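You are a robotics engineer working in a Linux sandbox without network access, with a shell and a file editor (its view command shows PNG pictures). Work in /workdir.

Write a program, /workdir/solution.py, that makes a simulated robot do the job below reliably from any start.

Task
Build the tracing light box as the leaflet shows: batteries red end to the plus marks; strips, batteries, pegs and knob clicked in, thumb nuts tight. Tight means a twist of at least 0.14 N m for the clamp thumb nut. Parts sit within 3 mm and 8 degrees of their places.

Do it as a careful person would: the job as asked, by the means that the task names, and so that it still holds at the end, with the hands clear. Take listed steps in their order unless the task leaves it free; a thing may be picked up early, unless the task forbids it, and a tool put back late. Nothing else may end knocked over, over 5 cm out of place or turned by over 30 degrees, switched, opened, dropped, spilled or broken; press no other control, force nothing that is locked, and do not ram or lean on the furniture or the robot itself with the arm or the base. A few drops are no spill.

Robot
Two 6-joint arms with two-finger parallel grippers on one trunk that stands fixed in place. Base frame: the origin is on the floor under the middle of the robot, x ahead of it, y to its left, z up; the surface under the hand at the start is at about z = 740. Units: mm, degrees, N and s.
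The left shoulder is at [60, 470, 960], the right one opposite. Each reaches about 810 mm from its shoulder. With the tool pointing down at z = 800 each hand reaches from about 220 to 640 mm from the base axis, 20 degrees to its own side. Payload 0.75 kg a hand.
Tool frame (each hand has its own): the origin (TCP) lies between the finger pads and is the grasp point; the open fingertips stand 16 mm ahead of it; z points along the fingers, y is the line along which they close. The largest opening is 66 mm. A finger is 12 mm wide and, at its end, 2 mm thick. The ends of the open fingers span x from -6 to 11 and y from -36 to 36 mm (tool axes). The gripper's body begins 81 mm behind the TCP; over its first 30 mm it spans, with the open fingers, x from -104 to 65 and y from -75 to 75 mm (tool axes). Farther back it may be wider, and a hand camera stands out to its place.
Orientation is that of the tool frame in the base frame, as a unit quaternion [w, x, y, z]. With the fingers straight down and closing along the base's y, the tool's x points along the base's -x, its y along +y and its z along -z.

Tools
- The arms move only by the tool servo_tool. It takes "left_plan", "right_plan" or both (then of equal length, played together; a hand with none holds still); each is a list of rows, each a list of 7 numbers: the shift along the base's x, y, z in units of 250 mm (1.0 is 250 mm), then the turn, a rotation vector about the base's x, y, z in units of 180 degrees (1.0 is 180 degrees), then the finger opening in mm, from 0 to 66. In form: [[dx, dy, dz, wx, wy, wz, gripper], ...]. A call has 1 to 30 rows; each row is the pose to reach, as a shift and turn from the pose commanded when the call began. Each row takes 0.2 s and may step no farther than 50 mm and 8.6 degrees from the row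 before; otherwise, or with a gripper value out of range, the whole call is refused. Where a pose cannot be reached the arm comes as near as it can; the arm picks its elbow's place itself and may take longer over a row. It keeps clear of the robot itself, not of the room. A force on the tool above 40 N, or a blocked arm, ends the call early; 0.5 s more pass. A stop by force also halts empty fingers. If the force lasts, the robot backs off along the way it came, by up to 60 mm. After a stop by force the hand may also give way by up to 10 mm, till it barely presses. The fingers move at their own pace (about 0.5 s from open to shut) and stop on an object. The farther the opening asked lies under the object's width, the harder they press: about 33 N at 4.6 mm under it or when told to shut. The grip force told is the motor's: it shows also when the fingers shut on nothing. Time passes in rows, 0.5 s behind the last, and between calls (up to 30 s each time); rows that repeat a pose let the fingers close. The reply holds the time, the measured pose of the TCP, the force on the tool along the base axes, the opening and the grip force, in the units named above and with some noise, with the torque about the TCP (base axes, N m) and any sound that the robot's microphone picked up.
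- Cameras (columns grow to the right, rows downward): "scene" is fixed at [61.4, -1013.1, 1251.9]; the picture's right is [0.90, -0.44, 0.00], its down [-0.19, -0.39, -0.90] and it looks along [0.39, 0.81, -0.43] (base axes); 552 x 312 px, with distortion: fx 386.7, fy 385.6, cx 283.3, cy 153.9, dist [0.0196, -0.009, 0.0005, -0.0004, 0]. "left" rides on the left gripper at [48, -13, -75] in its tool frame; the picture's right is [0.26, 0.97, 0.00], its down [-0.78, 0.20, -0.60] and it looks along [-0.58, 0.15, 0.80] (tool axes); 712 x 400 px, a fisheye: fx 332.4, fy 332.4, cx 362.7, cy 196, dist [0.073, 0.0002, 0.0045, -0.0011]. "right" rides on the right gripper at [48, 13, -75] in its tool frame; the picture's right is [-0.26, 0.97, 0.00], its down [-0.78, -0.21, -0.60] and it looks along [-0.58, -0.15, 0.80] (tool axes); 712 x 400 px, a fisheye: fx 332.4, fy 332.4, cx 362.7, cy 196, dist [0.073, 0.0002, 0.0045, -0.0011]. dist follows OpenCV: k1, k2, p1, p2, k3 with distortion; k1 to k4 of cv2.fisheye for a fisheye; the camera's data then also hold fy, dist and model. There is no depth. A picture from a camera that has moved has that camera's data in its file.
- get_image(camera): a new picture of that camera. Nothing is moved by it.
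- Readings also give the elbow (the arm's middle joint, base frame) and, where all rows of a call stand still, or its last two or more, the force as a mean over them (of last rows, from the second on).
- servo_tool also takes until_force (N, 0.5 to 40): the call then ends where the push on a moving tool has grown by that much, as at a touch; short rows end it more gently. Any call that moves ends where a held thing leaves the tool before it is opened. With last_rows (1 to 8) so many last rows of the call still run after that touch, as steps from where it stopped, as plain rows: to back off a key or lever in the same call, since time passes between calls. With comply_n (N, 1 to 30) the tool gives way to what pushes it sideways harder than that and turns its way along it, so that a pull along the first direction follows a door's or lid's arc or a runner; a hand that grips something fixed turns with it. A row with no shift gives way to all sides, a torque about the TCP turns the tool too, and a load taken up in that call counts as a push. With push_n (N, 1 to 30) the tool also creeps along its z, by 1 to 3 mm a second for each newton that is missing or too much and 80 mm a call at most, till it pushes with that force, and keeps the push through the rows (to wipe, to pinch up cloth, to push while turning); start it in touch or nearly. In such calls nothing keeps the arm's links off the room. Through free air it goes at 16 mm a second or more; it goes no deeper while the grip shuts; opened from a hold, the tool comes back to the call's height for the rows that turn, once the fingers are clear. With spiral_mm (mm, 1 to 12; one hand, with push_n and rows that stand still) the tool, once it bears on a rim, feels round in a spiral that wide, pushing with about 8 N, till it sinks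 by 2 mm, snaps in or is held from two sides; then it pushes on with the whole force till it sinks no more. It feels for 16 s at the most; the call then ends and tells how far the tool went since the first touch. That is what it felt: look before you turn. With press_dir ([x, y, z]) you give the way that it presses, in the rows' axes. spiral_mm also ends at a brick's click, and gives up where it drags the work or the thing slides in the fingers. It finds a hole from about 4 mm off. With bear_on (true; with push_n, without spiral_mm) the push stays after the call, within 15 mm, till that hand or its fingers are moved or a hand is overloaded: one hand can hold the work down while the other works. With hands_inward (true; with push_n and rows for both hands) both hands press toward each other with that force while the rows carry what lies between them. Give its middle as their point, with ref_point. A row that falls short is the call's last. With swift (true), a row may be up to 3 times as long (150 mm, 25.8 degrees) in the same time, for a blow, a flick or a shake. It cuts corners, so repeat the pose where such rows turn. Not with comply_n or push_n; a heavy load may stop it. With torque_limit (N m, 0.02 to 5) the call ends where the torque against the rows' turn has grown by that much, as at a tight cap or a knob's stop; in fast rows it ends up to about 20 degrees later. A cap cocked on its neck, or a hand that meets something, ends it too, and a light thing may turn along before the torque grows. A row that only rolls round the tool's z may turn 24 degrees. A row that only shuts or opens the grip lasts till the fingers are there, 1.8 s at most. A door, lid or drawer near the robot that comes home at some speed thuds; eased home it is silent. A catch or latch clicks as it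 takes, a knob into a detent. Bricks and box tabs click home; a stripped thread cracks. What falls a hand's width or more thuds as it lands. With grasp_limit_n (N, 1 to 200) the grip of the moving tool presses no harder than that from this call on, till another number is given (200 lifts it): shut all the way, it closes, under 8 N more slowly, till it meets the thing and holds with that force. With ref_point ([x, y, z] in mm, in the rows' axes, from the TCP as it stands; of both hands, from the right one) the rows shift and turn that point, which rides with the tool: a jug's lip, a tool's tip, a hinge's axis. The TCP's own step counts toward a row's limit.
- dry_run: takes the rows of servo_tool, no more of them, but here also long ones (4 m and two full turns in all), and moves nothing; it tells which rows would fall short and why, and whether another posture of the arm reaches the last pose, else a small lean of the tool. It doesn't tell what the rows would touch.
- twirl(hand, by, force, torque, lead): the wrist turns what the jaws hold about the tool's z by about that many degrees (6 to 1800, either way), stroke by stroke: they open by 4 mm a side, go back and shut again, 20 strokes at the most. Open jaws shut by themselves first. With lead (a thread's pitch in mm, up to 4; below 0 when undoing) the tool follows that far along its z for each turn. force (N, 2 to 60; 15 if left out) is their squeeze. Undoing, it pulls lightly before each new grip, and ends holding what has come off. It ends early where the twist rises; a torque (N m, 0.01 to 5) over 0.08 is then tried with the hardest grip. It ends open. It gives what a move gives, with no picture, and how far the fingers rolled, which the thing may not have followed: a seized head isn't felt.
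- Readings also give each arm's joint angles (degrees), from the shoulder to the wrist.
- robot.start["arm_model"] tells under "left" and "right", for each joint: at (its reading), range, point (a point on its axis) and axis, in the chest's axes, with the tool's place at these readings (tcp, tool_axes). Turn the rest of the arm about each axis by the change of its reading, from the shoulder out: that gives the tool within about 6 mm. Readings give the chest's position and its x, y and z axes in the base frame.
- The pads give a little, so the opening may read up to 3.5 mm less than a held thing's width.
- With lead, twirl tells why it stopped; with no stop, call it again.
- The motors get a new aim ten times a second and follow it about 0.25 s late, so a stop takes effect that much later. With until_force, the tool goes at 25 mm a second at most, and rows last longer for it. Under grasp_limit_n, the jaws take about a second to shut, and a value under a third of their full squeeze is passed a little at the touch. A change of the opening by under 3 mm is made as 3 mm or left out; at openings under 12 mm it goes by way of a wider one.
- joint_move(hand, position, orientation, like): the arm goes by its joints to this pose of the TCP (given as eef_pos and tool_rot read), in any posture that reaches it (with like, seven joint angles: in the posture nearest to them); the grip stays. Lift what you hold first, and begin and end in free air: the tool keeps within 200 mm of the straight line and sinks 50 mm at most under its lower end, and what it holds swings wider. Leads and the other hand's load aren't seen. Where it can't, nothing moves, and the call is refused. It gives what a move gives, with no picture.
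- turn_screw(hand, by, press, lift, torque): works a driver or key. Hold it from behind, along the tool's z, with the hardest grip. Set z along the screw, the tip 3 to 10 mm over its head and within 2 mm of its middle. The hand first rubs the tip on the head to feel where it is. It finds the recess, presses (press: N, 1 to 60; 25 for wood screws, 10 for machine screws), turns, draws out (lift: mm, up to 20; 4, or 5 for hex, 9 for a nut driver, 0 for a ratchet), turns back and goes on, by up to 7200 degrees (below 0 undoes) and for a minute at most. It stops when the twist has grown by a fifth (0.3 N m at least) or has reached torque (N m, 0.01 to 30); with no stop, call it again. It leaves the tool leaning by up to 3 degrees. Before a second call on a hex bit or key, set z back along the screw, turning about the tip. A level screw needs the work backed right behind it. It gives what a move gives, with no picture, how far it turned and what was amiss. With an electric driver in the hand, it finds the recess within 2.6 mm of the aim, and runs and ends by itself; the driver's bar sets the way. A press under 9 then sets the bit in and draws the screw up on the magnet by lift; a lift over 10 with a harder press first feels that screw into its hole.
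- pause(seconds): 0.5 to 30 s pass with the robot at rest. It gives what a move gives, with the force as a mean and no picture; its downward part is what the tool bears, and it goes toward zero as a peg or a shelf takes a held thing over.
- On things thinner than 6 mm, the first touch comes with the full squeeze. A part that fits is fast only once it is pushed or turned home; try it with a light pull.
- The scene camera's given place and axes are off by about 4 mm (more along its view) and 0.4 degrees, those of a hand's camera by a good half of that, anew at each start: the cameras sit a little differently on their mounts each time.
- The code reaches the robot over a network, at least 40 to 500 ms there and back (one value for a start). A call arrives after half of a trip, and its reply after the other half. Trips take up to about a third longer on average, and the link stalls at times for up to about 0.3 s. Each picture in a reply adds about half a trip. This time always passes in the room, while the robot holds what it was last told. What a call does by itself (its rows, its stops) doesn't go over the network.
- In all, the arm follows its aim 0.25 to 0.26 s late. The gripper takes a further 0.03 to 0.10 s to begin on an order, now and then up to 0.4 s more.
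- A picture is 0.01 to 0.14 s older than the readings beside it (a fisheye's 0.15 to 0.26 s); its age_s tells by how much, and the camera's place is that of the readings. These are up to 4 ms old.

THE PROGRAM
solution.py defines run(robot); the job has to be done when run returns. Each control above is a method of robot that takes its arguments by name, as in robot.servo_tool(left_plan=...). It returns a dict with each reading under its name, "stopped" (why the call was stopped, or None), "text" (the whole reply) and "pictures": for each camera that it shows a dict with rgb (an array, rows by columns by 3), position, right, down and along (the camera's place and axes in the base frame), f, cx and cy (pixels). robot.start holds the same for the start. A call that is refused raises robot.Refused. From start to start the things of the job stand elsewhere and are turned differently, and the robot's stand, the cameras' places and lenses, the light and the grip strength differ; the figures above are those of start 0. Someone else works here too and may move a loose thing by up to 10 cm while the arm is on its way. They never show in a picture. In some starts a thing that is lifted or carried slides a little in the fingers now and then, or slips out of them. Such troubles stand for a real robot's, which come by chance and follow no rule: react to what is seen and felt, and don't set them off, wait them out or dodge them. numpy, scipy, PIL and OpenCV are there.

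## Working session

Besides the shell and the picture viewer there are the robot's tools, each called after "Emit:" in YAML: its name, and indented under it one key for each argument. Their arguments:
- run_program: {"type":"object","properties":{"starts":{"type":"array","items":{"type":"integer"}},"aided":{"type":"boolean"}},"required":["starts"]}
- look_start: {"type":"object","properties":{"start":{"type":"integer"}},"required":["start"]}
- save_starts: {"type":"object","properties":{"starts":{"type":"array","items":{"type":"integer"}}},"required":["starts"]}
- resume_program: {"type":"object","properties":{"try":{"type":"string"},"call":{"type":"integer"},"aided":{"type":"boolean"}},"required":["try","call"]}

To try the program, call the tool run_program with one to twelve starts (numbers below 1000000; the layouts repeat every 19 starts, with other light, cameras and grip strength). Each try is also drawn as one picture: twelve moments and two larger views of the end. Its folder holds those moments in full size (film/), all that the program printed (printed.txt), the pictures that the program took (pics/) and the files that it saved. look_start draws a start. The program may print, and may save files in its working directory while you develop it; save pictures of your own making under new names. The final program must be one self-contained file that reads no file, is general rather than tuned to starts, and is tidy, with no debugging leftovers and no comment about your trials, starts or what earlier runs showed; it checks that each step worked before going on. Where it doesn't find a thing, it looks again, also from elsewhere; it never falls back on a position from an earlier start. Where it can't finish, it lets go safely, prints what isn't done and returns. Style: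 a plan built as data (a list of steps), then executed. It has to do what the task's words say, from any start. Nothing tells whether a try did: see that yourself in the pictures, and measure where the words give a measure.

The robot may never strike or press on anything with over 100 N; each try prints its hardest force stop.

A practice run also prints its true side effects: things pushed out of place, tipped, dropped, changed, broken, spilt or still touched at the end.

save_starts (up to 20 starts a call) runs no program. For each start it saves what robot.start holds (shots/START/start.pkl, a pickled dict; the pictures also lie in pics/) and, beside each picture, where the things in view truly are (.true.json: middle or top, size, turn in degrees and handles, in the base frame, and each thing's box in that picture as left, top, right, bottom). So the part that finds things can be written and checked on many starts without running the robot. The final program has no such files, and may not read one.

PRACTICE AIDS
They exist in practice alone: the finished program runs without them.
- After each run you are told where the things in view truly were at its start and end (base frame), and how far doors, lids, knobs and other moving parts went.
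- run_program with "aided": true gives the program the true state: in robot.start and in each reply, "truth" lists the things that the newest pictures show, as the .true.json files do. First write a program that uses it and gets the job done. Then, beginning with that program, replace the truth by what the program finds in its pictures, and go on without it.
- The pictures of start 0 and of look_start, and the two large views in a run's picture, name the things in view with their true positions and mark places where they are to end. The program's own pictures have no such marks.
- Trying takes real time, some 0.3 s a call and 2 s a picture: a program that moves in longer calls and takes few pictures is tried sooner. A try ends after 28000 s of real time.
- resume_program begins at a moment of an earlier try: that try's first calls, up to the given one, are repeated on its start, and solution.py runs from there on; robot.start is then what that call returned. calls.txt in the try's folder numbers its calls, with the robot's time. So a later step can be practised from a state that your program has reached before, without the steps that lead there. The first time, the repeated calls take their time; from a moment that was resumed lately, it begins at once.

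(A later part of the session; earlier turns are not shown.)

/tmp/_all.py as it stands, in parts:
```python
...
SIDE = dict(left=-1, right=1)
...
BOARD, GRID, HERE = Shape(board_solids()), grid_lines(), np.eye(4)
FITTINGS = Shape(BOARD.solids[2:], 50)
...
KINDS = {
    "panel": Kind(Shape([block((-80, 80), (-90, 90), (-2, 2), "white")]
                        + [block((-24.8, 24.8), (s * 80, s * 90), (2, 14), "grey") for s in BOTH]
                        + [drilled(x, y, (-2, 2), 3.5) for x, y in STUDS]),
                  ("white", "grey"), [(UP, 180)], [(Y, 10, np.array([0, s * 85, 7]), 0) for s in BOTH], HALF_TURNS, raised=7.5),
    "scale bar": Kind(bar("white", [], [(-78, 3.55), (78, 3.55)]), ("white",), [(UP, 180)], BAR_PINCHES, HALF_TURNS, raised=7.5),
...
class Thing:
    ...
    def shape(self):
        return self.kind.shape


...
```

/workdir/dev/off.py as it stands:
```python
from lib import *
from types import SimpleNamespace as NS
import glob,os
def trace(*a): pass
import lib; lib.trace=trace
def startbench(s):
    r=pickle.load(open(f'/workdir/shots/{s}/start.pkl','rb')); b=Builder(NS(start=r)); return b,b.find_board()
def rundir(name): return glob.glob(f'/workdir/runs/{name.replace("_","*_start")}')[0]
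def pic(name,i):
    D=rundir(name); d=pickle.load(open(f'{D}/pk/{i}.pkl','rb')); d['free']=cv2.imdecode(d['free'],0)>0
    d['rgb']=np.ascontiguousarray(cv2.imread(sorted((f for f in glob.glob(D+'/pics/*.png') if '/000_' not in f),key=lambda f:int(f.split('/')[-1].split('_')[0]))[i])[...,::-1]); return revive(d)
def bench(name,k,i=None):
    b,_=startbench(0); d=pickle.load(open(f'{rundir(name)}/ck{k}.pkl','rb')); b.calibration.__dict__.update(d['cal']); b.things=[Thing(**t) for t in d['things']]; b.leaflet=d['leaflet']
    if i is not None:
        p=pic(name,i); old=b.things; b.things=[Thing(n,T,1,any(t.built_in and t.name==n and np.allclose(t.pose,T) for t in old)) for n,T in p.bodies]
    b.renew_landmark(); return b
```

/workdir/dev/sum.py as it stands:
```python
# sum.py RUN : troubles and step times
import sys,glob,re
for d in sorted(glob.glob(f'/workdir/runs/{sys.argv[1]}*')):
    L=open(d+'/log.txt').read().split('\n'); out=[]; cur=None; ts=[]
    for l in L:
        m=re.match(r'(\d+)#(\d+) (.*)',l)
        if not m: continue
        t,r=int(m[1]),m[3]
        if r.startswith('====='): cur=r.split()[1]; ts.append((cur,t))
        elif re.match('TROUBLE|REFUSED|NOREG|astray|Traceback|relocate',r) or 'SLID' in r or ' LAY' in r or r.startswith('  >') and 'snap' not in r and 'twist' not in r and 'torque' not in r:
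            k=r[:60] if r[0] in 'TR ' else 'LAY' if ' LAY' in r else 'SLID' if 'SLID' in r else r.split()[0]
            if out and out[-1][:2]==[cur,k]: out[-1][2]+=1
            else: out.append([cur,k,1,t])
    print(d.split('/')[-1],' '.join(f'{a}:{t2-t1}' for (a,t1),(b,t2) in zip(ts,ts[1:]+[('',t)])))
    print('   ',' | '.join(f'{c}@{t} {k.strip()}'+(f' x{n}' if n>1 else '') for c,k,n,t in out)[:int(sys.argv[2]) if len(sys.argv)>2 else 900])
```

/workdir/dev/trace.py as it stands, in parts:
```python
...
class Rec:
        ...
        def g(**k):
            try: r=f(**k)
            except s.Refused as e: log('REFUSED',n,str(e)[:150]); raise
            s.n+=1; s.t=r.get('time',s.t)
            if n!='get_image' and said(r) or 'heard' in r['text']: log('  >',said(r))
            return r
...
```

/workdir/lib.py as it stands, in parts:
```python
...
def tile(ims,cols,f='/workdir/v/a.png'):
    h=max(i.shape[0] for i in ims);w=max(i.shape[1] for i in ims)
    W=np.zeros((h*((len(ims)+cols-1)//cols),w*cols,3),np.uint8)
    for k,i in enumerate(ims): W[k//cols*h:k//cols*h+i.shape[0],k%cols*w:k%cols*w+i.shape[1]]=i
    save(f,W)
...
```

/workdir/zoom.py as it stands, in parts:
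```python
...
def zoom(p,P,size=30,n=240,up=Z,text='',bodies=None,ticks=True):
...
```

Emit:
run_program:
  starts: [50,51,53,54,55,56]

```text
start 50: the program ran to its end; ended at 2251 s after 844 calls; force stops 0; side effects: none; picture: runs/026_start50/film.png
truly, at the start (base frame, mm): diffuser panel middle [540.0, 388.0, 762.0], turned 174.0 degrees; peg bar middle [385.0, 315.0, 761.0], turned -90.0 degrees; scale bar middle [325.0, 315.0, 761.0], turned -90.0 degrees; battery middle [319.0, -355.0, 747.0], turned -144.0 degrees; battery middle [385.0, -89.0, 756.0], turned 78.0 degrees; battery middle [382.0, -237.0, 756.0], turned -92.0 degrees; battery middle [451.0, -285.0, 756.0], turned 94.0 degrees; led strip middle [564.0, -136.0, 755.0], turned -96.0 degrees; led strip middle [415.0, -355.0, 752.0], turned -2.0 degrees; led strip middle [486.0, -341.0, 753.0], turned -9.0 degrees; led strip middle [304.0, -216.0, 755.0], turned 173.0 degrees; led strip middle [570.0, -331.0, 754.0], turned 10.0 degrees; clamp thumb nut middle [568.0, 250.0, 755.0], turned -146.0 degrees; clamp thumb nut middle [386.0, 161.0, 755.0], turned 8.0 degrees; clamp thumb nut middle [377.0, 60.0, 755.0], turned -90.0 degrees; clamp thumb nut middle [377.0, 5.0, 755.0], turned -90.0 degrees
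truly, at the end (base frame, mm): diffuser panel middle [508.0, 94.0, 787.0], turned 90.0 degrees; peg bar middle [577.0, 94.0, 786.0], turned -90.0 degrees; scale bar middle [439.0, 93.0, 786.0], turned -90.0 degrees; battery middle [513.0, -42.0, 770.0], turned -90.0 degrees; battery middle [483.0, -42.0, 770.0], turned -89.0 degrees; battery middle [543.0, -42.0, 770.0], turned -89.0 degrees; battery middle [573.0, -42.0, 770.0], turned -90.0 degrees; clamp thumb nut middle [578.0, 15.0, 796.0], turned -52.0 degrees; clamp thumb nut middle [439.0, 170.0, 796.0], turned 96.0 degrees; clamp thumb nut middle [577.0, 171.0, 796.0], turned -13.0 degrees; clamp thumb nut middle [440.0, 14.0, 796.0], turned 26.0 degrees; flat peg middle [577.0, 134.0, 792.0], turned -90.0 degrees; round peg middle [577.0, 94.0, 792.0], turned -166.0 degrees; flat peg middle [578.0, 54.0, 793.0], turned 90.0 degrees; dimmer knob middle [450.0, -42.0, 773.0], turned -68.0 degrees
done

start 51: the program ran to its end; ended at 2099 s after 849 calls; force stops 0; side effects: none; picture: runs/026_start51/film.png
truly, at the start (base frame, mm): diffuser panel middle [536.0, 259.0, 765.0], turned 86.0 degrees; peg bar middle [385.0, 265.0, 761.0], turned -90.0 degrees; scale bar middle [325.0, 265.0, 761.0], turned -90.0 degrees; battery middle [391.0, -424.0, 747.0], turned -94.0 degrees; battery middle [384.0, -253.0, 756.0], turned -1.0 degrees; battery middle [339.0, -427.0, 747.0], turned -115.0 degrees; battery middle [498.0, -433.0, 747.0], turned 153.0 degrees; led strip middle [514.0, -249.0, 755.0], turned 177.0 degrees; led strip middle [333.0, -133.0, 755.0], turned -86.0 degrees; led strip middle [509.0, -323.0, 755.0], turned -85.0 degrees; led strip middle [438.0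, -206.0, 755.0], turned 174.0 degrees; led strip middle [678.0, -404.0, 746.0], turned -81.0 degrees; clamp thumb nut middle [399.0, 54.0, 755.0], turned 98.0 degrees; clamp thumb nut middle [297.0, 138.0, 755.0], turned -155.0 degrees; clamp thumb nut middle [377.0, 10.0, 755.0], turned -90.0 degrees; clamp thumb nut middle [299.0, -9.0, 755.0], turned -8.0 degrees
truly, at the end (base frame, mm): diffuser panel middle [513.0, 50.0, 787.0], turned 91.0 degrees; peg bar middle [580.0, 51.0, 786.0], turned -89.0 degrees; scale bar middle [443.0, 50.0, 786.0], turned -89.0 degrees; battery middle [548.0, -84.0, 770.0], turned -90.0 degrees; battery middle [488.0, -85.0, 770.0], turned -90.0 degrees; battery middle [518.0, -85.0, 770.0], turned -90.0 degrees; battery middle [578.0, -84.0, 770.0], turned -89.0 degrees; clamp thumb nut middle [580.0, 129.0, 796.0], turned 171.0 degrees; clamp thumb nut middle [444.0, -28.0, 796.0], turned -2.0 degrees; clamp thumb nut middle [582.0, -27.0, 796.0], turned -30.0 degrees; clamp thumb nut middle [442.0, 128.0, 796.0], turned 41.0 degrees; flat peg middle [581.0, 11.0, 792.0], turned 91.0 degrees; round peg middle [580.0, 51.0, 793.0], turned 32.0 degrees; flat peg middle [580.0, 91.0, 793.0], turned 91.0 degrees; dimmer knob middle [455.0, -85.0, 773.0], turned -120.0 degrees
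done

start 53: the program ran to its end; ended at 225 s after 118 calls; force stops 0; side effects: none; picture: runs/026_start53/film.png
truly, at the start (base frame, mm): diffuser panel middle [540.0, 334.0, 765.0], turned -96.0 degrees; peg bar middle [385.0, 315.0, 761.0], turned -90.0 degrees; scale bar middle [325.0, 315.0, 761.0], turned -90.0 degrees; battery middle [448.0, -258.0, 756.0], turned 69.0 degrees; battery middle [596.0, -373.0, 747.0], turned 91.0 degrees; battery middle [543.0, -388.0, 747.0], turned -25.0 degrees; battery middle [344.0, -313.0, 756.0], turned -64.0 degrees; led strip middle [512.0, -284.0, 755.0], turned 179.0 degrees; led strip middle [395.0, -198.0, 755.0], turned -86.0 degrees; led strip middle [530.0, -215.0, 755.0], turned -90.0 degrees; led strip middle [419.0, -344.0, 752.0], turned -41.0 degrees; led strip middle [600.0, -265.0, 755.0], turned 71.0 degrees; clamp thumb nut middle [427.0, 228.0, 755.0], turned 179.0 degrees; clamp thumb nut middle [377.0, 115.0, 755.0], turned -90.0 degrees; clamp thumb nut middle [390.0, 71.0, 755.0], turned -128.0 degrees; clamp thumb nut middle [291.0, -49.0, 755.0], turned -3.0 degrees
truly, at the end (base frame, mm): diffuser panel middle [540.0, 334.0, 765.0], turned -96.0 degrees; peg bar middle [385.0, 315.0, 761.0], turned -90.0 degrees; scale bar middle [325.0, 315.0, 761.0], turned -90.0 degrees; battery middle [448.0, -258.0, 756.0], turned 69.0 degrees; battery middle [596.0, -373.0, 747.0], turned 91.0 degrees; battery middle [543.0, -388.0, 747.0], turned -25.0 degrees; battery middle [344.0, -313.0, 756.0], turned -64.0 degrees; led strip middle [512.0, -284.0, 755.0], turned 179.0 degrees; led strip middle [395.0, -198.0, 755.0], turned -86.0 degrees; led strip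 middle [530.0, -215.0, 755.0], turned -90.0 degrees; led strip middle [419.0, -344.0, 752.0], turned -41.0 degrees; led strip middle [600.0, -265.0, 755.0], turned 71.0 degrees; clamp thumb nut middle [427.0, 228.0, 755.0], turned 179.0 degrees; clamp thumb nut middle [377.0, 115.0, 755.0], turned -90.0 degrees; clamp thumb nut middle [390.0, 71.0, 755.0], turned -128.0 degrees; clamp thumb nut middle [291.0, -49.0, 755.0], turned -3.0 degrees
FAILED 1 draw the board within easy reach the board has not slid far enough

start 54: the program ran to its end; ended at 2708 s after 997 calls; force stops 0; side effects: lbox diffuser is still touched; picture: runs/026_start54/film.png
truly, at the start (base frame, mm): diffuser panel middle [565.0, 265.0, 765.0], turned -90.0 degrees; peg bar middle [435.0, 265.0, 761.0], turned -90.0 degrees; scale bar middle [375.0, 265.0, 761.0], turned -90.0 degrees; battery middle [431.0, -459.0, 747.0], turned 80.0 degrees; battery middle [441.0, -146.0, 756.0], turned -55.0 degrees; battery middle [445.0, -355.0, 756.0], turned 24.0 degrees; battery middle [377.0, -244.0, 756.0], turned -168.0 degrees; led strip middle [630.0, -216.0, 755.0], turned -14.0 degrees; led strip middle [595.0, -388.0, 753.0], turned 138.0 degrees; led strip middle [540.0, -288.0, 755.0], turned 60.0 degrees; led strip middle [489.0, -197.0, 755.0], turned 176.0 degrees; led strip middle [680.0, -323.0, 752.0], turned -148.0 degrees; clamp thumb nut middle [403.0, 139.0, 755.0], turned -71.0 degrees; clamp thumb nut middle [343.0, 129.0, 755.0], turned 96.0 degrees; clamp thumb nut middle [413.0, 34.0, 755.0], turned 160.0 degrees; clamp thumb nut middle [343.0, -35.0, 755.0], turned 75.0 degrees
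truly, at the end (base frame, mm): diffuser panel middle [460.0, 30.0, 787.0], turned -91.0 degrees; peg bar middle [529.0, 29.0, 786.0], turned -91.0 degrees; scale bar middle [391.0, 31.0, 786.0], turned -91.0 degrees; battery middle [522.0, -106.0, 770.0], turned -91.0 degrees; battery middle [492.0, -106.0, 770.0], turned -91.0 degrees; battery middle [432.0, -105.0, 770.0], turned -90.0 degrees; battery middle [462.0, -106.0, 770.0], turned -91.0 degrees; clamp thumb nut middle [390.0, -47.0, 796.0], turned 28.0 degrees; clamp thumb nut middle [392.0, 109.0, 796.0], turned -158.0 degrees; clamp thumb nut middle [528.0, -49.0, 796.0], turned -116.0 degrees; clamp thumb nut middle [530.0, 107.0, 796.0], turned -109.0 degrees; flat peg middle [530.0, 69.0, 793.0], turned 89.0 degrees; round peg middle [529.0, 29.0, 793.0], turned 35.0 degrees; flat peg middle [371.0, 59.0, 753.0], turned -170.0 degrees; dimmer knob middle [665.0, -104.0, 748.0], turned 114.0 degrees; light box project board middle [399.0, -10.0, 749.0], turned -91.0 degrees
FAILED 20 click in flat peg 2 the fingers missed the flat peg

start 55: the program ran to its end; ended at 2128 s after 932 calls; force stops 1, the hardest at 40 N; side effects: none; picture: runs/026_start55/film.png
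truly, at the start (base frame, mm): diffuser panel middle [518.0, 366.0, 765.0], turned -9.0 degrees; peg bar middle [385.0, 315.0, 761.0], turned -90.0 degrees; scale bar middle [325.0, 315.0, 761.0], turned -90.0 degrees; battery middle [456.0, -371.0, 747.0], turned 7.0 degrees; battery middle [404.0, -380.0, 747.0], turned -172.0 degrees; battery middle [563.0, -207.0, 756.0], turned 91.0 degrees; battery middle [380.0, -260.0, 756.0], turned -72.0 degrees; led strip middle [536.0, -379.0, 746.0], turned -162.0 degrees; led strip middle [435.0, -140.0, 755.0], turned 32.0 degrees; led strip middle [302.0, -56.0, 755.0], turned 17.0 degrees; led strip middle [550.0, -120.0, 755.0], turned 98.0 degrees; led strip middle [530.0, -295.0, 755.0], turned -90.0 degrees; clamp thumb nut middle [377.0, 170.0, 755.0], turned -90.0 degrees; clamp thumb nut middle [590.0, 222.0, 755.0], turned 122.0 degrees; clamp thumb nut middle [624.0, 83.0, 750.0], turned -99.0 degrees; clamp thumb nut middle [377.0, 5.0, 755.0], turned -90.0 degrees
truly, at the end (base frame, mm): diffuser panel middle [468.0, 96.0, 787.0], turned 89.0 degrees; peg bar middle [537.0, 95.0, 786.0], turned -91.0 degrees; scale bar middle [399.0, 98.0, 786.0], turned -91.0 degrees; battery middle [439.0, -38.0, 770.0], turned -91.0 degrees; battery middle [499.0, -40.0, 771.0], turned -91.0 degrees; battery middle [469.0, -39.0, 770.0], turned -92.0 degrees; battery middle [529.0, -41.0, 770.0], turned -91.0 degrees; clamp thumb nut middle [539.0, 172.0, 796.0], turned 26.0 degrees; clamp thumb nut middle [398.0, 19.0, 796.0], turned -147.0 degrees; clamp thumb nut middle [401.0, 175.0, 796.0], turned 46.0 degrees; clamp thumb nut middle [536.0, 16.0, 796.0], turned 71.0 degrees; flat peg middle [453.0,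 255.0, 753.0], turned -78.0 degrees; round peg middle [537.0, 95.0, 793.0], turned -40.0 degrees; flat peg middle [538.0, 135.0, 792.0], turned 88.0 degrees; dimmer knob middle [305.0, -183.0, 757.0], turned 145.0 degrees; light box case middle [468.0, 53.0, 773.0], turned -91.0 degrees
FAILED 20 click in flat peg 2 the fingers missed the flat peg

start 56: the program ran to its end; ended at 1410 s after 581 calls; force stops 0; side effects: none; picture: runs/026_start56/film.png
truly, at the start (base frame, mm): diffuser panel middle [524.0, 280.0, 764.0], turned 161.0 degrees; peg bar middle [385.0, 215.0, 761.0], turned -90.0 degrees; scale bar middle [325.0, 215.0, 761.0], turned -90.0 degrees; battery middle [437.0, -272.0, 756.0], turned 39.0 degrees; battery middle [698.0, -366.0, 747.0], turned 52.0 degrees; battery middle [349.0, -224.0, 756.0], turned 128.0 degrees; battery middle [386.0, -157.0, 756.0], turned 96.0 degrees; led strip middle [530.0, -235.0, 755.0], turned -90.0 degrees; led strip middle [602.0, -284.0, 755.0], turned -92.0 degrees; led strip middle [530.0, -315.0, 755.0], turned -90.0 degrees; led strip middle [448.0, -389.0, 755.0], turned 168.0 degrees; led strip middle [543.0, -433.0, 753.0], turned 50.0 degrees; clamp thumb nut middle [390.0, 32.0, 755.0], turned 54.0 degrees; clamp thumb nut middle [600.0, 128.0, 755.0], turned 84.0 degrees; clamp thumb nut middle [320.0, 84.0, 755.0], turned 94.0 degrees; clamp thumb nut middle [377.0, -95.0, 755.0], turned -90.0 degrees
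truly, at the end (base frame, mm): diffuser panel middle [466.0, -19.0, 787.0], turned 89.0 degrees; peg bar middle [350.0, 208.0, 761.0], turned -91.0 degrees; scale bar middle [545.0, -379.0, 759.0], turned -170.0 degrees; battery middle [498.0, -155.0, 770.0], turned -91.0 degrees; battery middle [438.0, -154.0, 770.0], turned -92.0 degrees; battery middle [468.0, -154.0, 770.0], turned -91.0 degrees; battery middle [528.0, -155.0, 771.0], turned -91.0 degrees; clamp thumb nut middle [352.0, 25.0, 755.0], turned 53.0 degrees; clamp thumb nut middle [564.0, 117.0, 755.0], turned 82.0 degrees; clamp thumb nut middle [283.0, 78.0, 755.0], turned 93.0 degrees; clamp thumb nut middle [336.0, -102.0, 755.0], turned -91.0 degrees; flat peg middle [255.0, -25.0, 753.0], turned -41.0 degrees; round peg middle [244.0, -392.0, 755.0], turned 36.0 degrees; flat peg middle [242.0, 21.0, 753.0], turned 91.0 degrees; dimmer knob middle [395.0, -485.0, 748.0], turned -151.0 degrees; light box project board middle [405.0, -58.0, 749.0], turned -91.0 degrees
FAILED 12 put the scale bar on the near studs the fingers missed the scale bar
```

```bash
cd /workdir; python dev/sum.py 026 1500; ./lg 026_53 0 1 | head -60
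```

```text
026_start50 0:51 1:106 2:63 3:68 4:51 5:64 6:83 7:96 8:121 9:92 10:130 11:39 12:42 13:39 14:224 15:219 16:190 17:185 18:67 19:115 20:102 21:49 22:50 23:0
    2@165 relocate | 5@350 relocate | 6@403 LAY | 7@486 LAY | 8@582 LAY | 8@654 SLID | 8@654 astray | 9@703 LAY | 10@795 LAY | 10@869 SLID | 10@869 astray | 15@1286 > stopped in row 6 (left hand): the held thing left the to | 15@1287 TROUBLE the nut slipped out of the fingers | 15@1299 relocate | 19@1930 LAY | 20@2045 LAY
026_start51 0:44 1:97 2:43 3:47 4:44 5:53 6:102 7:90 8:51 9:77 10:42 11:37 12:37 13:53 14:197 15:188 16:187 17:191 18:148 19:102 20:177 21:44 22:42 23:0
    6@328 LAY | 6@387 SLID | 7@430 LAY | 8@530 NOREG | 9@571 LAY | 18@1626 > stopped in row 5 (right hand): the held thing left the t | 18@1627 TROUBLE the round peg slipped out of the fingers | 18@1645 relocate | 19@1801 TROUBLE the flat peg does not sit in its place | 20@1830 LAY | 20@1930 SLID | 20@1930 astray
026_start53 0:35 1:189
    0@9 NOREG x8 | 1@69 NOREG x3 | 1@87 TROUBLE the board has not slid far enough | 1@91 NOREG x3 | 1@110 TROUBLE the board has not slid far enough | 1@114 NOREG x3 | 1@132 TROUBLE the board has not slid far enough | 1@136 NOREG x3 | 1@155 TROUBLE the board has not slid far enough | 1@159 NOREG x3 | 1@178 TROUBLE the board has not slid far enough | 1@182 NOREG x3 | 1@201 TROUBLE the board has not slid far enough | 1@205 NOREG x3 | 1@224 TROUBLE the board has not slid far enough
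026_start54 0:51 1:186 2:59 3:51 4:44 5:60 6:96 7:92 8:51 9:89 10:97 11:43 12:42 13:47 14:236 15:208 16:204 17:198 18:219 19:233 20:402
    1@184 NOREG x2 | 3@300 relocate | 6@451 LAY | 6@514 SLID | 7@547 LAY | 9@690 LAY | 9@762 SLID | 10@779 LAY x2 | 18@1902 SLID | 18@1902 astray | 18@1905 TROUBLE the round peg has slid too far in the fingers | 18@1931 LAY | 19@2073 LAY | 19@2111 TROUBLE the fingers missed the flat peg | 19@2124 NOREG | 19@2124 relocate | 19@2124 LAY | 19@2131 NOREG | 19@2155 TROUBLE the fingers missed the flat peg | 19@2167 NOREG | 19@2173 relocate x3 | 19@2202 TROUBLE the flat peg is not where it was | 19@2202 LAY | 20@2312 NOREG x2 | 20@2364 TROUBLE the flat peg cannot be taken | 20@2376 LAY | 20@2424 TROUBLE the fingers missed the flat peg | 20@2449 LAY | 20@2498 TROUBLE the fingers missed the flat peg | 20@2530 NOREG x2 | 20@2582 TROUBLE the flat peg cannot be taken | 20@2594 LAY | 20@2609 TROUBLE the fingers missed the flat peg | 20@2622 TROUBLE the flat peg cannot be taken | 20@2678 NOREG | 20@2685 LAY | 20@2708 TROUBLE the fingers missed the flat peg
026_start55 0:42 1:51 2:51 3:52 4:48 5:58 6:62 7:80 8:81 9:85 10:94 11:38 12:32 13:32 14:204 15:176 16:178 17:241 18:151 19:130 20:242
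    4@206 relocate | 6@327 SLID | 7@364 LAY | 8@444 LAY | 9@525 LAY | 10@610 LAY | 10@620 NOREG | 17@1364 LAY x2 | 18@1605 LAY x2 | 18@1631 SLID | 18@1688 > stopped in row 7 (left hand): the force on the tool pass | 18@1697 TROUBLE the round peg does not sit in its place | 19@1756 LAY | 19@1768 TROUBLE the fingers missed the flat peg | 19@1780 LAY | 19@1832 SLID | 20@1886 LAY | 20@1896 TROUBLE the fingers missed the flat peg | 20@1905 LAY | 20@1915 TROUBLE the fingers missed the flat peg | 20@1928 NOREG x2 | 20@1969 LAY | 20@1988 TROUBLE the fingers missed the flat peg | 20@1998 LAY | 20@2010 TROUBLE the fingers missed the flat peg | 20@2020 LAY | 20@2030 TROUBLE the fingers missed the flat peg | 20@2043 NOREG x2 | 20@2085 LAY | 20@2103 TROUBLE the fingers missed the flat peg | 20@2112 LAY x2 | 20@2128 TROUBLE the fingers missed the flat peg
026_start56 0:47 1:98 2:58 3:59 4:51 5:63 6:44 7:63 8:61 9:293 10:98 11:48 12:427
    8@505 SLID | 9@544 LAY | 9@612 SLID | 9@612 astray x5 | 9@758 TROUBLE the strip does not go into its place | 9@822 SLID | 10@837 TROUBLE the strip cannot be taken | 10@848 LAY x3 | 10@919 SLID | 12@1027 astray | 12@1040 SLID | 12@1049 TROUBLE the scale bar does not sit in its place | 12@1073 > stopped in row 7 (right hand): the held thing left the t | 12@1074 TROUBLE the scale bar slipped out of the fingers | 12@1124 astray x5 | 12@1231 TROUBLE the scale bar does not go into its place | 12@1233 SLID | 12@1252 relocate x4 | 12@1282 TROUBLE the scale bar is not where it was | 12@1337 NOREG | 12@1361 TROUBLE the fingers missed the scale bar x3
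0#0 ===== 0 find the box and the parts
9#5 NOREG p0 0.03
12#7 NOREG p1 0.04
21#10 NOREG p2 0.05
24#12 NOREG p3 0.07
27#14 NOREG p4 0.05
30#16 NOREG p5 0.05
32#18 NOREG p6 0.12
35#20 NOREG p7 0.09
35#20 stock missing [{'battery': 1}, {'nut': 4}, {'flat peg': 2, 'round peg': 1}] weak ['panel [215.2 178. 2. ] t3 w0.73', 'scale bar [29.4 231.9 3.6] t2 w0.83', 'pe
35#20 ===== 1 draw the board within easy reach
69#22 NOREG p8 0.04
85#32 NOREG p9 0.06
87#34 NOREG p10 0.05
87#34 board [399.7 80.1 749. ] 24.000000000000004
87#34 TROUBLE the board has not slid far enough
91#36 NOREG p11 0.03
107#46 NOREG p12 0.06
110#48 NOREG p13 0.05
110#48 board [399.7 80.1 749. ] 24.000000000000004
110#48 TROUBLE the board has not slid far enough
114#50 NOREG p14 0.04
130#60 NOREG p15 0.05
132#62 NOREG p16 0.06
132#62 board [399.4 80. 749. ] 24.000000000000004
132#62 TROUBLE the board has not slid far enough
136#64 NOREG p17 0.03
152#74 NOREG p18 0.06
155#76 NOREG p19 0.06
155#76 board [398.8 79.6 749. ] 24.000000000000004
155#76 TROUBLE the board has not slid far enough
159#78 NOREG p20 0.03
175#88 NOREG p21 0.07
178#90 NOREG p22 0.05
178#90 board [398.8 79.7 749. ] 24.000000000000004
178#90 TROUBLE the board has not slid far enough
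182#92 NOREG p23 0.03
199#102 NOREG p24 0.06
201#104 NOREG p25 0.06
201#104 board [398.9 79.8 749. ] 24.000000000000004
201#104 TROUBLE the board has not slid far enough
205#106 NOREG p26 0.03
222#116 NOREG p27 0.05
224#118 NOREG p28 0.05
224#118 board [399. 79.8 749. ] 24.000000000000004
224#118 TROUBLE the board has not slid far enough
```

```bash
cd /workdir; ls runs/026_start53/pics | head -5; python - <<'EOF'
import cv2,numpy as np,glob
D='/workdir/runs/026_start53/pics/'
fs=sorted(glob.glob(D+'*.png'))
f0=[f for f in fs if '/000_' in f]; print(f0)
ims=[cv2.resize(cv2.imread(f),(712,400)) for f in (f0+[f for f in fs if '/000_' not in f])[:6]]
cv2.imwrite('/workdir/v/a.png',np.vstack([np.hstack(ims[:3]),np.hstack(ims[3:])])[::1,::1])
EOF
```

```text
000_left.json
000_left.png
000_right.json
000_right.png
000_scene.json
['/workdir/runs/026_start53/pics/000_left.png', '/workdir/runs/026_start53/pics/000_right.png', '/workdir/runs/026_start53/pics/000_scene.png']
```

View /workdir/v/a.png

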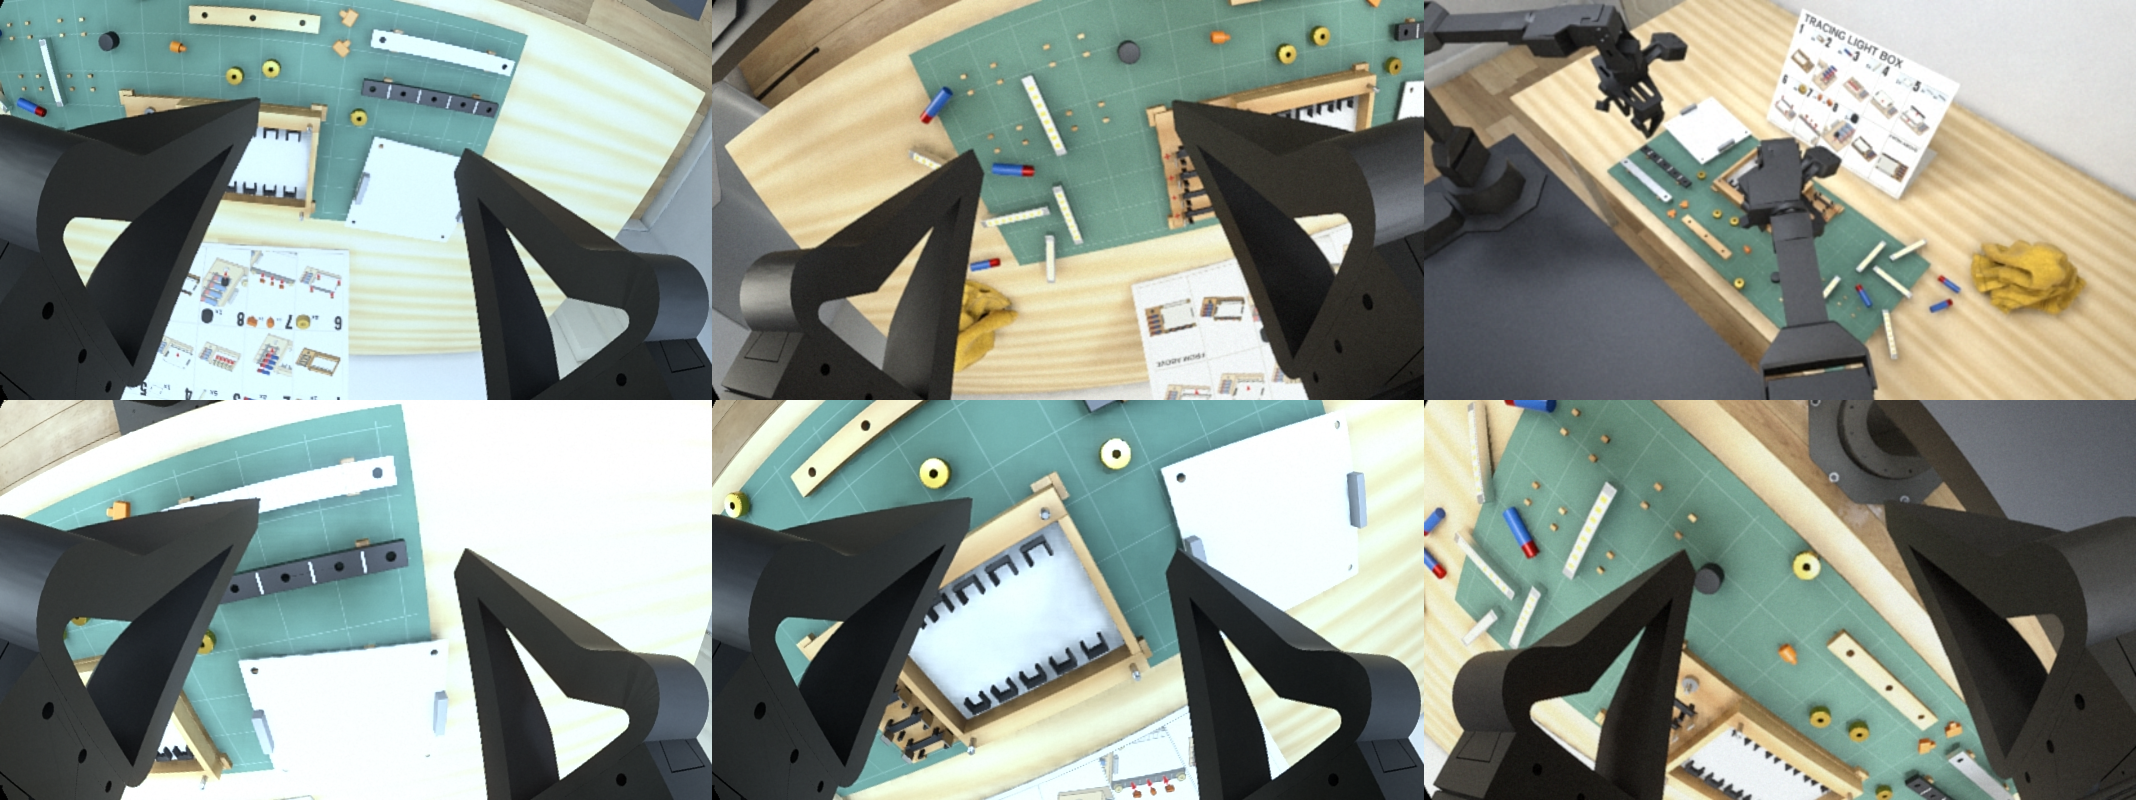

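Emit:
save_starts:
  starts: [53]

```text
shots/53: start.pkl, pics/000_scene.true.json, pics/000_right.true.json, pics/000_left.true.json
```

```bash
cd /workdir; cat > /tmp/t10.py <<'EOF'
from off import *
np.set_printoptions(precision=2,suppress=True,linewidth=200)
def matcol(rgb):
    rgb=cv2.blur(rgb,(5,5))[::3,::3].reshape(-1,3).astype(float); r,g,b=rgb.T
    m=(g>1.17*r+3)&(g>.88*b)&(g>60)&(g<235)
    return np.r_[np.median(r[m]/g[m]),np.median(b[m]/g[m]),np.median(g[m])] if m.sum()>300 else None
for D in sorted(glob.glob('/workdir/runs/02[2356]*')):
    out=D.split('/')[-1]
    for side in SIDE:
        fs=sorted(glob.glob(D+f'/pics/*_{side}.png')); c=np.array([x for f in fs[::max(1,len(fs)//25)] if (x:=matcol(cv2.imread(f)[...,::-1].copy())) is not None])
        out+=f'  {side[0]} start {c[0]} med {np.median(c,0)} sd {c.std(0)}'
    print(out.replace('  ',' ').replace('  ',' '))
EOF
./py /tmp/t10.py
```

```text
022_start19 l start [ 0.79 0.88 168. ] med [ 0.78 0.87 132. ] sd [ 0.01 0.01 17.11] r start [ 0.78 0.86 155. ] med [ 0.78 0.87 146. ] sd [ 0.01 0.01 21.92]
022_start23 l start [ 0.76 0.9 125. ] med [ 0.74 0.9 111. ] sd [ 0.01 0.01 19.58] r start [ 0.76 0.91 142. ] med [ 0.74 0.91 125.5 ] sd [ 0.01 0.01 18.28]
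022_start26 l start [ 0.76 0.91 130. ] med [ 0.76 0.9 135. ] sd [ 0.01 0.01 14.85] r start [ 0.77 0.9 142. ] med [ 0.76 0.9 123. ] sd [ 0.01 0.01 15.54]
022_start29 l start [ 0.75 0.89 133. ] med [ 0.74 0.88 122. ] sd [ 0.02 0.01 22.97] r start [ 0.78 0.89 167. ] med [ 0.78 0.89 164. ] sd [ 0.01 0. 24.27]
023_start20 l start [ 0.77 0.89 151. ] med [ 0.73 0.89 114. ] sd [ 0.02 0.01 20.73] r start [ 0.81 0.85 154. ] med [ 0.81 0.85 143.5 ] sd [ 0.01 0.01 18.65]
023_start21 l start [ 0.73 0.93 140. ] med [ 0.72 0.92 129. ] sd [ 0.01 0.01 16.14] r start [ 0.77 0.89 167. ] med [ 0.77 0.89 140. ] sd [ 0.01 0.01 22.04]
023_start22 l start [ 0.73 0.9 166. ] med [ 0.73 0.9 151.5 ] sd [ 0.01 0.01 16.41] r start [ 0.78 0.89 159. ] med [ 0.78 0.89 162. ] sd [ 0.01 0. 17.33]
023_start24 l start [ 0.8 0.88 162. ] med [ 0.77 0.88 128. ] sd [ 0.01 0.01 21. ] r start [ 0.77 0.87 152. ] med [ 0.77 0.87 161. ] sd [ 0.01 0.01 18.41]
023_start25 l start [ 0.77 0.89 183. ] med [ 0.76 0.88 152.5 ] sd [ 0.01 0.01 20.74] r start [ 0.82 0.86 152. ] med [ 0.82 0.85 131. ] sd [ 0. 0. 13.77]
023_start27 l start [ 0.78 0.88 149. ] med [ 0.78 0.87 129. ] sd [ 0.01 0.01 21.55] r start [ 0.78 0.89 163. ] med [ 0.78 0.89 154. ] sd [ 0.01 0.01 22.24]
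023_start38 l start [ 0.76 0.88 141. ] med [ 0.73 0.88 130. ] sd [ 0.02 0.01 18.53] r start [ 0.77 0.89 146. ] med [ 0.76 0.88 141. ] sd [ 0.01 0.01 18.51]
023_start45 l start [ 0.78 0.87 172. ] med [ 0.77 0.87 151. ] sd [ 0.01 0.01 15.01] r start [ 0.8 0.87 188. ] med [ 0.79 0.87 150.5 ] sd [ 0. 0. 14.58]
025_start41 l start [ 0.79 0.87 180. ] med [ 0.78 0.86 166.5 ] sd [ 0.01 0.01 15.94] r start [ 0.79 0.88 156. ] med [ 0.78 0.88 143. ] sd [ 0.01 0. 17. ]
025_start44 l start [ 0.75 0.91 176. ] med [ 0.74 0.9 149. ] sd [ 0.01 0.01 22.03] r start [ 0.79 0.87 201. ] med [ 0.78 0.87 173. ] sd [ 0.01 0.01 24.59]
025_start46 l start [ 0.76 0.9 165. ] med [ 0.76 0.89 150. ] sd [ 0.02 0.01 23.88] r start [ 0.78 0.89 165. ] med [ 0.77 0.89 147.5 ] sd [ 0.01 0.01 24.53]
025_start47 l start [ 0.77 0.89 121. ] med [ 0.77 0.89 131.5 ] sd [ 0.01 0.01 16.84] r start [ 0.77 0.9 154. ] med [ 0.76 0.9 148. ] sd [ 0.01 0. 18.14]
025_start49 l start [ 0.76 0.89 139. ] med [ 0.75 0.88 143. ] sd [ 0.01 0.01 26.11] r start [ 0.81 0.88 176. ] med [ 0.81 0.88 181. ] sd [ 0.01 0. 21.79]
026_start50 l start [ 0.77 0.88 123. ] med [ 0.76 0.87 117. ] sd [ 0.01 0.01 16.73] r start [ 0.77 0.89 156. ] med [ 0.76 0.89 146. ] sd [ 0.01 0.01 16.95]
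026_start51 l start [ 0.77 0.91 149. ] med [ 0.75 0.9 122. ] sd [ 0.01 0.01 17.18] r start [ 0.78 0.88 181. ] med [ 0.76 0.88 154. ] sd [ 0.01 0.01 22.64]
026_start53 l start [ 0.68 0.99 159. ] med [ 0.68 0.99 160. ] sd [ 0.01 0. 10.14] r start [ 0.75 0.9 152. ] med [ 0.75 0.9 163.5 ] sd [ 0. 0. 11.25]
026_start54 l start [ 0.8 0.88 155. ] med [ 0.77 0.87 127. ] sd [ 0.02 0.01 26.58] r start [ 0.78 0.88 163. ] med [ 0.77 0.88 144. ] sd [ 0.01 0.01 20.43]
026_start55 l start [ 0.79 0.86 122. ] med [ 0.78 0.86 118. ] sd [ 0.01 0.01 15.78] r start [ 0.77 0.87 157. ] med [ 0.75 0.87 141. ] sd [ 0.01 0.01 19.13]
026_start56 l start [ 0.82 0.86 130. ] med [ 0.8 0.86 107. ] sd [ 0.01 0.01 14.05] r start [ 0.73 0.9 143. ] med [ 0.73 0.9 140. ] sd [ 0.01 0.01 16.15]
```

```bash
cd /workdir; ./lg 026_55 18 20 | grep -v -E "feel|push|NOREG" | cut -c1-150 | head -90
```

```text
1605#648 ===== 18 click in the round peg
1605#648 move round peg [-211.6 -222. 5.7] t90 w1.21 right c8.3 tilt0/0 w12 j25/25 tip[0. 2.5 0. ] LAY[-136. -113.] t90 lean0 on7
1616#651 refit round peg [-199.5 -225.8 5.6] t92 w1.33 p126 m0.71
1616#651 move round peg [-199.5 -225.8 5.6] t92 w1.33 right c9.0 tilt2/0 w12 j25/25 tip[0. 1. 0.] LAY[-136. -113.] t90 lean0 on7
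1619#653 refit round peg [-199.5 -225.8 5.6] t91 w1.35 p127 m0.69
1623#655 miss [-1.2 0.2 -0.6]
1631#659 held 0.64 [-1.6 -0.6 2.8 0. 5.3 1.2] SLID p128 m0.74 o 10.6
1639#665 refit round peg [-134.8 -114.6 5.5] t90 w1.35 p129 m0.69
1639#665 move round peg [-134.8 -114.6 5.5] t90 w1.35 left c7.6 tilt30/60 w12 j25/25 tip[0. 0.9 -0.5]
1653#668 refit round peg [-134.3 -114.5 5.4] t88 w1.33 p130 m0.59
1657#670 miss [-0.3 -0.4 -0.4]
1669#675 held 0.56 [0.6 0.1 0. -0. -0.7 -0. ] p131 m0.49 o 10.2
1686#681 held 0.60 [-0.4 -0. 0.6 -0. -5.6 -0. ] p132 m0.48 o 10.2
1688#682 > stopped in row 7 (left hand): the force on the tool passed its limit at 40 N (the readings are from after the stop); the commanded pose is 
1697#689 inspect [4. 3.5 2.3] w1.24 f0.59 p133 m0.46
1697#689 TROUBLE the round peg does not sit in its place
1704#691 refit round peg [75.7 2.5 50.7] t2 w1.33 p134 m0.54
1704#691 move round peg [75.7 2.5 50.7] t2 w1.33 left c1.4 tilt13/15 w12 j25/25 tip[0. -0.6 -2.4]
1707#693 refit round peg [76.7 1.8 50.6] t3 w1.31 p135 m0.57
1711#695 miss [-0.3 0.8 -0. ]
1716#699 held 0.58 [-1.1 0.2 -0.4 0. -4. -0. ] p136 m0.53 o 10.2
1722#703 held 0.63 [0.1 0.1 0. 0. -3.2 -0. ] p137 m0.52 o 10.2
1739#712 inspect [1. 1.6 3.7] w1.28 f0.62 p138 m0.58
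1749#717 > heard: snap
1756#723 inspect [1.3 0.7 4.5] w1.23 f0.55 p140 m0.59
1756#723 ===== 19 click in flat peg 1
1756#723 move flat peg [-22.8 157. 3.9] t91 w0.92 left c18.7 tilt21/20 w18.0 j34/31 tip[1.9 0. 0.7] LAY[-72. 303.] t90 lean0 on9
1762#725 refit flat peg [-22.1 156.4 5.2] t92 w1.32 p141 m0.67
1766#727 miss [-1.5 0.3 -0.6]
1768#729 TROUBLE the fingers missed the flat peg
1780#736 refit flat peg [-17.4 160.7 4.8] t96 w1.12 p142 m0.64
1780#736 move flat peg [-205.8 -24.8 2.4] t92 w0.91 left c14.9 tilt2/0 w6.0 j13/19 tip[1. 0. -13.2] LAY[-72. 303.] t90 lean0 on9
1785#738 refit flat peg [-206.6 -26. 2.8] t91 w1.31 p143 m0.56
1790#740 miss [-0.5 -0.5 -1.6]
1797#744 held 0.51 [-0.1 -0.4 -0.8 0. -0.4 -0.6] p144 m0.60 o 4.8
1806#750 refit flat peg [-71.5 304.2 3.5] t90 w1.34 p145 m0.61
1806#750 move flat peg [-71.5 304.2 3.5] t90 w1.34 left c9.0 tilt50/40 w18.0 j31/31 tip[1.3 0. 1.5]
1816#753 refit flat peg [-71.6 304.2 3.4] t90 w1.20 p146 m0.68
1821#755 miss [-0.2 0.3 -0.4]
1832#760 held 0.72 [-1.9 0.4 2.6 -0.3 -6.2 -0.4] SLID p147 m0.60 o 16.6
1843#765 held 0.62 [-0.7 -0.2 0.7 0. -2.7 -0. ] p148 m0.61 o 16.6
1861#774 inspect [1.7 3.9 9.5] w1.28 f0.67 p149 m0.67
1878#782 > heard: snap
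1886#788 inspect [1.2 2. 3.8] w1.24 f0.58 p151 m0.52
1886#788 ===== 20 click in flat peg 2
1886#788 move flat peg [-17.4 160.7 4.8] t96 w1.12 left c18.6 tilt10/15 w6.0 j18/19 tip[-1.9 0. -13.7] LAY[-152. 215.] t90 lean0 on9
1889#790 refit flat peg [-17. 160.6 3.2] t94 w1.20 p152 m0.66
1894#792 miss [-0.3 0.2 -0.8]
1896#794 TROUBLE the fingers missed the flat peg
1905#801 refit flat peg [-17.3 160.6 3.5] t95 w1.20 p153 m0.65
1905#801 move flat peg [-17.3 160.6 3.5] t95 w1.20 left c18.8 tilt15/20 w6.0 j18/19 tip[1.9 0. -13.9] LAY[-152. 215.] t90 lean0 on9
1908#803 refit flat peg [-17.4 160.5 4.1] t96 w1.25 p154 m0.66
1912#805 miss [0.6 0.1 -0.3]
1915#807 TROUBLE the fingers missed the flat peg
1924#814 refit flat peg [-17.6 160.9 5.2] t96 w1.17 p155 m0.65
1969#841 stock missing [] weak []
1969#841 move flat peg [-17.6 160.9 4. ] t91 w1.01 left c21.0 tilt9/10 w6.0 j22/19 tip[2. 0. -13.5] LAY[-104. 215.] t90 lean0 on9
1982#844 refit flat peg [-17.9 160.5 5.8] t92 w1.30 p169 m0.64
1986#846 miss [0. -0.2 -0.3]
1988#848 TROUBLE the fingers missed the flat peg
1998#855 refit flat peg [-17.9 160.9 6.5] t95 w1.18 p170 m0.66
1998#855 move flat peg [-17.9 160.9 6.5] t95 w1.18 left c15.6 tilt1/5 w6.0 j19/19 tip[-2. 0. -13.4] LAY[-72. 303.] t90 lean0 on9
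2001#857 refit flat peg [-17.4 160.4 3.8] t93 w1.26 p171 m0.69
2007#860 miss [-0.8 0.5 -2. ]
2010#862 TROUBLE the fingers missed the flat peg
2020#869 refit flat peg [-17.8 160.9 5.3] t95 w1.19 p172 m0.66
2020#869 move flat peg [-17.8 160.9 5.3] t95 w1.19 left c18.6 tilt20/7 w6.0 j18/13 tip[-0.5 0. -13.4] LAY[-104. 215.] t90 lean18 on9
2023#871 refit flat peg [-17.3 160.5 5.3] t97 w1.22 p173 m0.65
2027#873 miss [1.7 0.3 0.1]
2030#875 TROUBLE the fingers missed the flat peg
2039#882 refit flat peg [-19. 160.9 8.7] t93 w1.16 p174 m0.66
2085#909 stock missing [] weak []
2085#909 move flat peg [-18.1 160.8 3.9] t91 w1.02 left c19.3 tilt14/15 w6.0 j18/19 tip[-1.9 0. -13.7] LAY[-152. 215.] t90 lean0 on9
2097#912 refit flat peg [-18.8 160.7 8.1] t88 w1.28 p188 m0.65
2101#914 miss [0.8 -0.4 -0. ]
2103#916 TROUBLE the fingers missed the flat peg
2112#923 refit flat peg [-19.6 160.7 9.7] t87 w1.14 p189 m0.66
2112#923 move flat peg [-19.6 160.7 9.7] t87 w1.14 left c11.3 tilt2/5 w18.0 j31/31 tip[-0.5 0. 0. ] LAY[-72. 303.] t90 lean0 on9
2116#925 refit flat peg [-17.6 160.4 2.8] t91 w1.29 p190 m0.69
2116#925 move flat peg [-17.6 160.4 2.8] t91 w1.29 left c19.6 tilt19/20 w6.0 j18/19 tip[1.9 0. -13.9] LAY[-152. 215.] t90 lean0 on9
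2119#927 refit flat peg [-18.2 160.6 3.6] t92 w1.23 p191 m0.65
2125#930 miss [1.3 -0.5 -0. ]
2128#932 TROUBLE the fingers missed the flat peg
```

```bash
cd /workdir; cat > /tmp/t11.py <<'EOF'
from off import *
from zoom import *
import sys
ims=[]
for a in sys.argv[2:]:
    if '_' in a: name=a; continue
    p=pic(name,int(a)); n,T=p.held
    im=zoom(p,T[:3,3],float(sys.argv[1]),330,ticks=False,bodies=[(KINDS[n].shape,T),(FITTINGS,HERE)]); cv2.putText(im,f'{name} p{a} {p.note}',(3,im.shape[0]-6),0,.4,(0,255,255),1); ims.append(im)
tile(ims,min(len(ims),5))
EOF
./py /tmp/t11.py 90 026_55 141 142 152 154 171 173 188 189 190 191; ./lg 026_54 19 20 | grep -v -E "feel|push|NOREG" | cut -c1-150 | head -60
```

```text
2073#753 ===== 19 click in flat peg 1
2073#753 move flat peg [-101.8 32.1 3.8] t90 w1.13 left c21.4 tilt20/2 w6.0 j22/13 tip[0.9 0. -12.9] LAY[-152. 215.] t90 lean18 on9
2079#755 refit flat peg [-101.2 31.8 3.4] t90 w1.27 p160 m0.70
2108#764 miss [-28.8 -10.7 -31.8]
2111#766 TROUBLE the fingers missed the flat peg
2124#773 refit flat peg [-101.2 31.8 3.4] t90 w0.64 AMB p161 m0.30
2124#773 relocate flat peg [-111.2 31.4 3.5] t91 w0.64 AMB p161 m0.30 True
2124#773 refit flat peg [-111.1 31.5 3.6] t90 w1.33 p161 m0.30
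2124#773 move flat peg [-111.1 31.5 3.6] t90 w1.33 left c12.4 tilt10/10 w18.0 j25/31 tip[1. 0. -0.2] LAY[-8. 223.] t90 lean0 on9
2131#775 refit flat peg [-111.7 30.9 3.2] t90 w1.38 p162 m0.25
2152#784 miss [4.6 5.5 -6.8]
2155#786 TROUBLE the fingers missed the flat peg
2167#793 refit flat peg [-100.7 33.6 3.5] t90 w0.75 p163 m0.30
2173#795 refit flat peg [-100.7 33.6 3.5] t90 w0.70 p164 m0.30
2173#795 relocate flat peg [-100.7 33.6 3.5] t90 w0.70 p164 m0.30 False
2186#798 refit flat peg [-100.7 33.6 3.5] t90 w0.60 p165 m0.58
2186#798 relocate flat peg [-100.7 33.6 3.5] t90 w0.60 p165 m0.58 False
2202#801 refit flat peg [-100.7 33.6 3.5] t90 w0.50 p166 m0.62
2202#801 relocate flat peg [-100.7 33.6 3.5] t90 w0.50 p166 m0.62 False
2202#801 TROUBLE the flat peg is not where it was
2202#801 move flat peg [-220.8 140.1 4.8] t92 w1.05 left c10.6 tilt3/5 w18.0 j31/31 tip[1. 0. 0.1] LAY[-152. 215.] t90 lean0 on9
2211#803 refit flat peg [-218.9 140.7 3.8] t89 w1.32 p167 m0.64
2217#805 miss [0.5 1.1 0.6]
2229#810 held 0.61 [0.4 0.3 0.1 0. -2.2 -0.2] p168 m0.75 o 16.9
2240#816 refit flat peg [-152.7 214.5 3.5] t90 w1.35 p169 m0.75
2240#816 move flat peg [-152.7 214.5 3.5] t90 w1.35 left c8.8 tilt50/40 w18.0 j31/31 tip[1.3 0. 1.5]
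2251#819 refit flat peg [-152.9 214.3 3.4] t90 w1.20 p170 m0.73
2257#821 miss [0.6 0.3 -0.2]
2269#826 held 0.64 [0.3 0.1 0.7 -0. -2.3 0.2] p171 m0.68 o 16.9
2289#832 held 0.65 [-0.4 0.1 0.5 -0. -4.4 0.1] p172 m0.68 o 16.9
2297#834 > heard: snap
2306#840 inspect [0.2 -0. 7.4] w1.28 f0.67 p173 m0.75
2306#840 ===== 20 click in flat peg 2
2364#867 stock missing [] weak ['knob [201.1 -121.8 -1.4] t1 w0.87']
2364#867 move flat peg [-89.7 32. 2.6] t91 w1.24 None
2364#867 TROUBLE the flat peg cannot be taken
2376#870 refit flat peg [-90.1 32.1 3.6] t92 w1.30 p187 m0.65
2376#870 move flat peg [-90.1 32.1 3.6] t92 w1.30 right c28.4 tilt34/17 w6.0 j26/13 tip[1.6 0. -14.3] LAY[-40. -385.] t90 lean18 on10
2394#874 refit flat peg [-90. 32. 3.2] t90 w1.19 p188 m0.75
2421#883 miss [-12.6 -11.7 -38.3]
2424#885 TROUBLE the fingers missed the flat peg
2449#894 refit flat peg [-90.8 32.2 3.8] t92 w1.31 p189 m0.63
2449#894 move flat peg [-90.8 32.2 3.8] t92 w1.31 right c26.8 tilt29/12 w6.0 j26/13 tip[-0.4 0. -13.4] LAY[-40. -385.] t90 lean18 on10
2467#898 refit flat peg [-90.8 32.2 3.1] t87 w1.15 p190 m0.67
2495#907 miss [-13.9 -12.1 -40.3]
2498#909 TROUBLE the fingers missed the flat peg
2523#918 refit flat peg [-90.4 32.1 3.8] t90 w1.28 p191 m0.66
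2582#945 stock missing [] weak ['knob [201.1 -121.8 -1.4] t1 w0.87']
2582#945 move flat peg [-90.4 31.9 2. ] t89 w1.26 None
2582#945 TROUBLE the flat peg cannot be taken
2594#948 refit flat peg [-90.4 31.9 2.5] t92 w1.31 p205 m0.64
2594#948 move flat peg [-90.4 31.9 2.5] t92 w1.31 left c28.8 tilt33/17 w6.0 j26/13 tip[-1.6 0. -14.3] LAY[-128. 31.] t90 lean18 on11
2600#950 refit flat peg [-90.2 32.1 2.8] t93 w1.20 p206 m0.66
2606#952 miss [0.1 -0.2 -0.7]
2609#954 TROUBLE the fingers missed the flat peg
2622#961 refit flat peg [-89.6 31.4 2.3] t93 w1.29 p207 m0.63
2622#961 move flat peg [-89.6 31.4 2.3] t93 w1.29 None
2622#961 TROUBLE the flat peg cannot be taken
2626#963 refit flat peg [-89.5 31.2 2.1] t93 w1.27 p208 m0.63
2685#990 stock missing [] weak ['knob [201.1 -121.8 -1.4] t1 w0.87']
```

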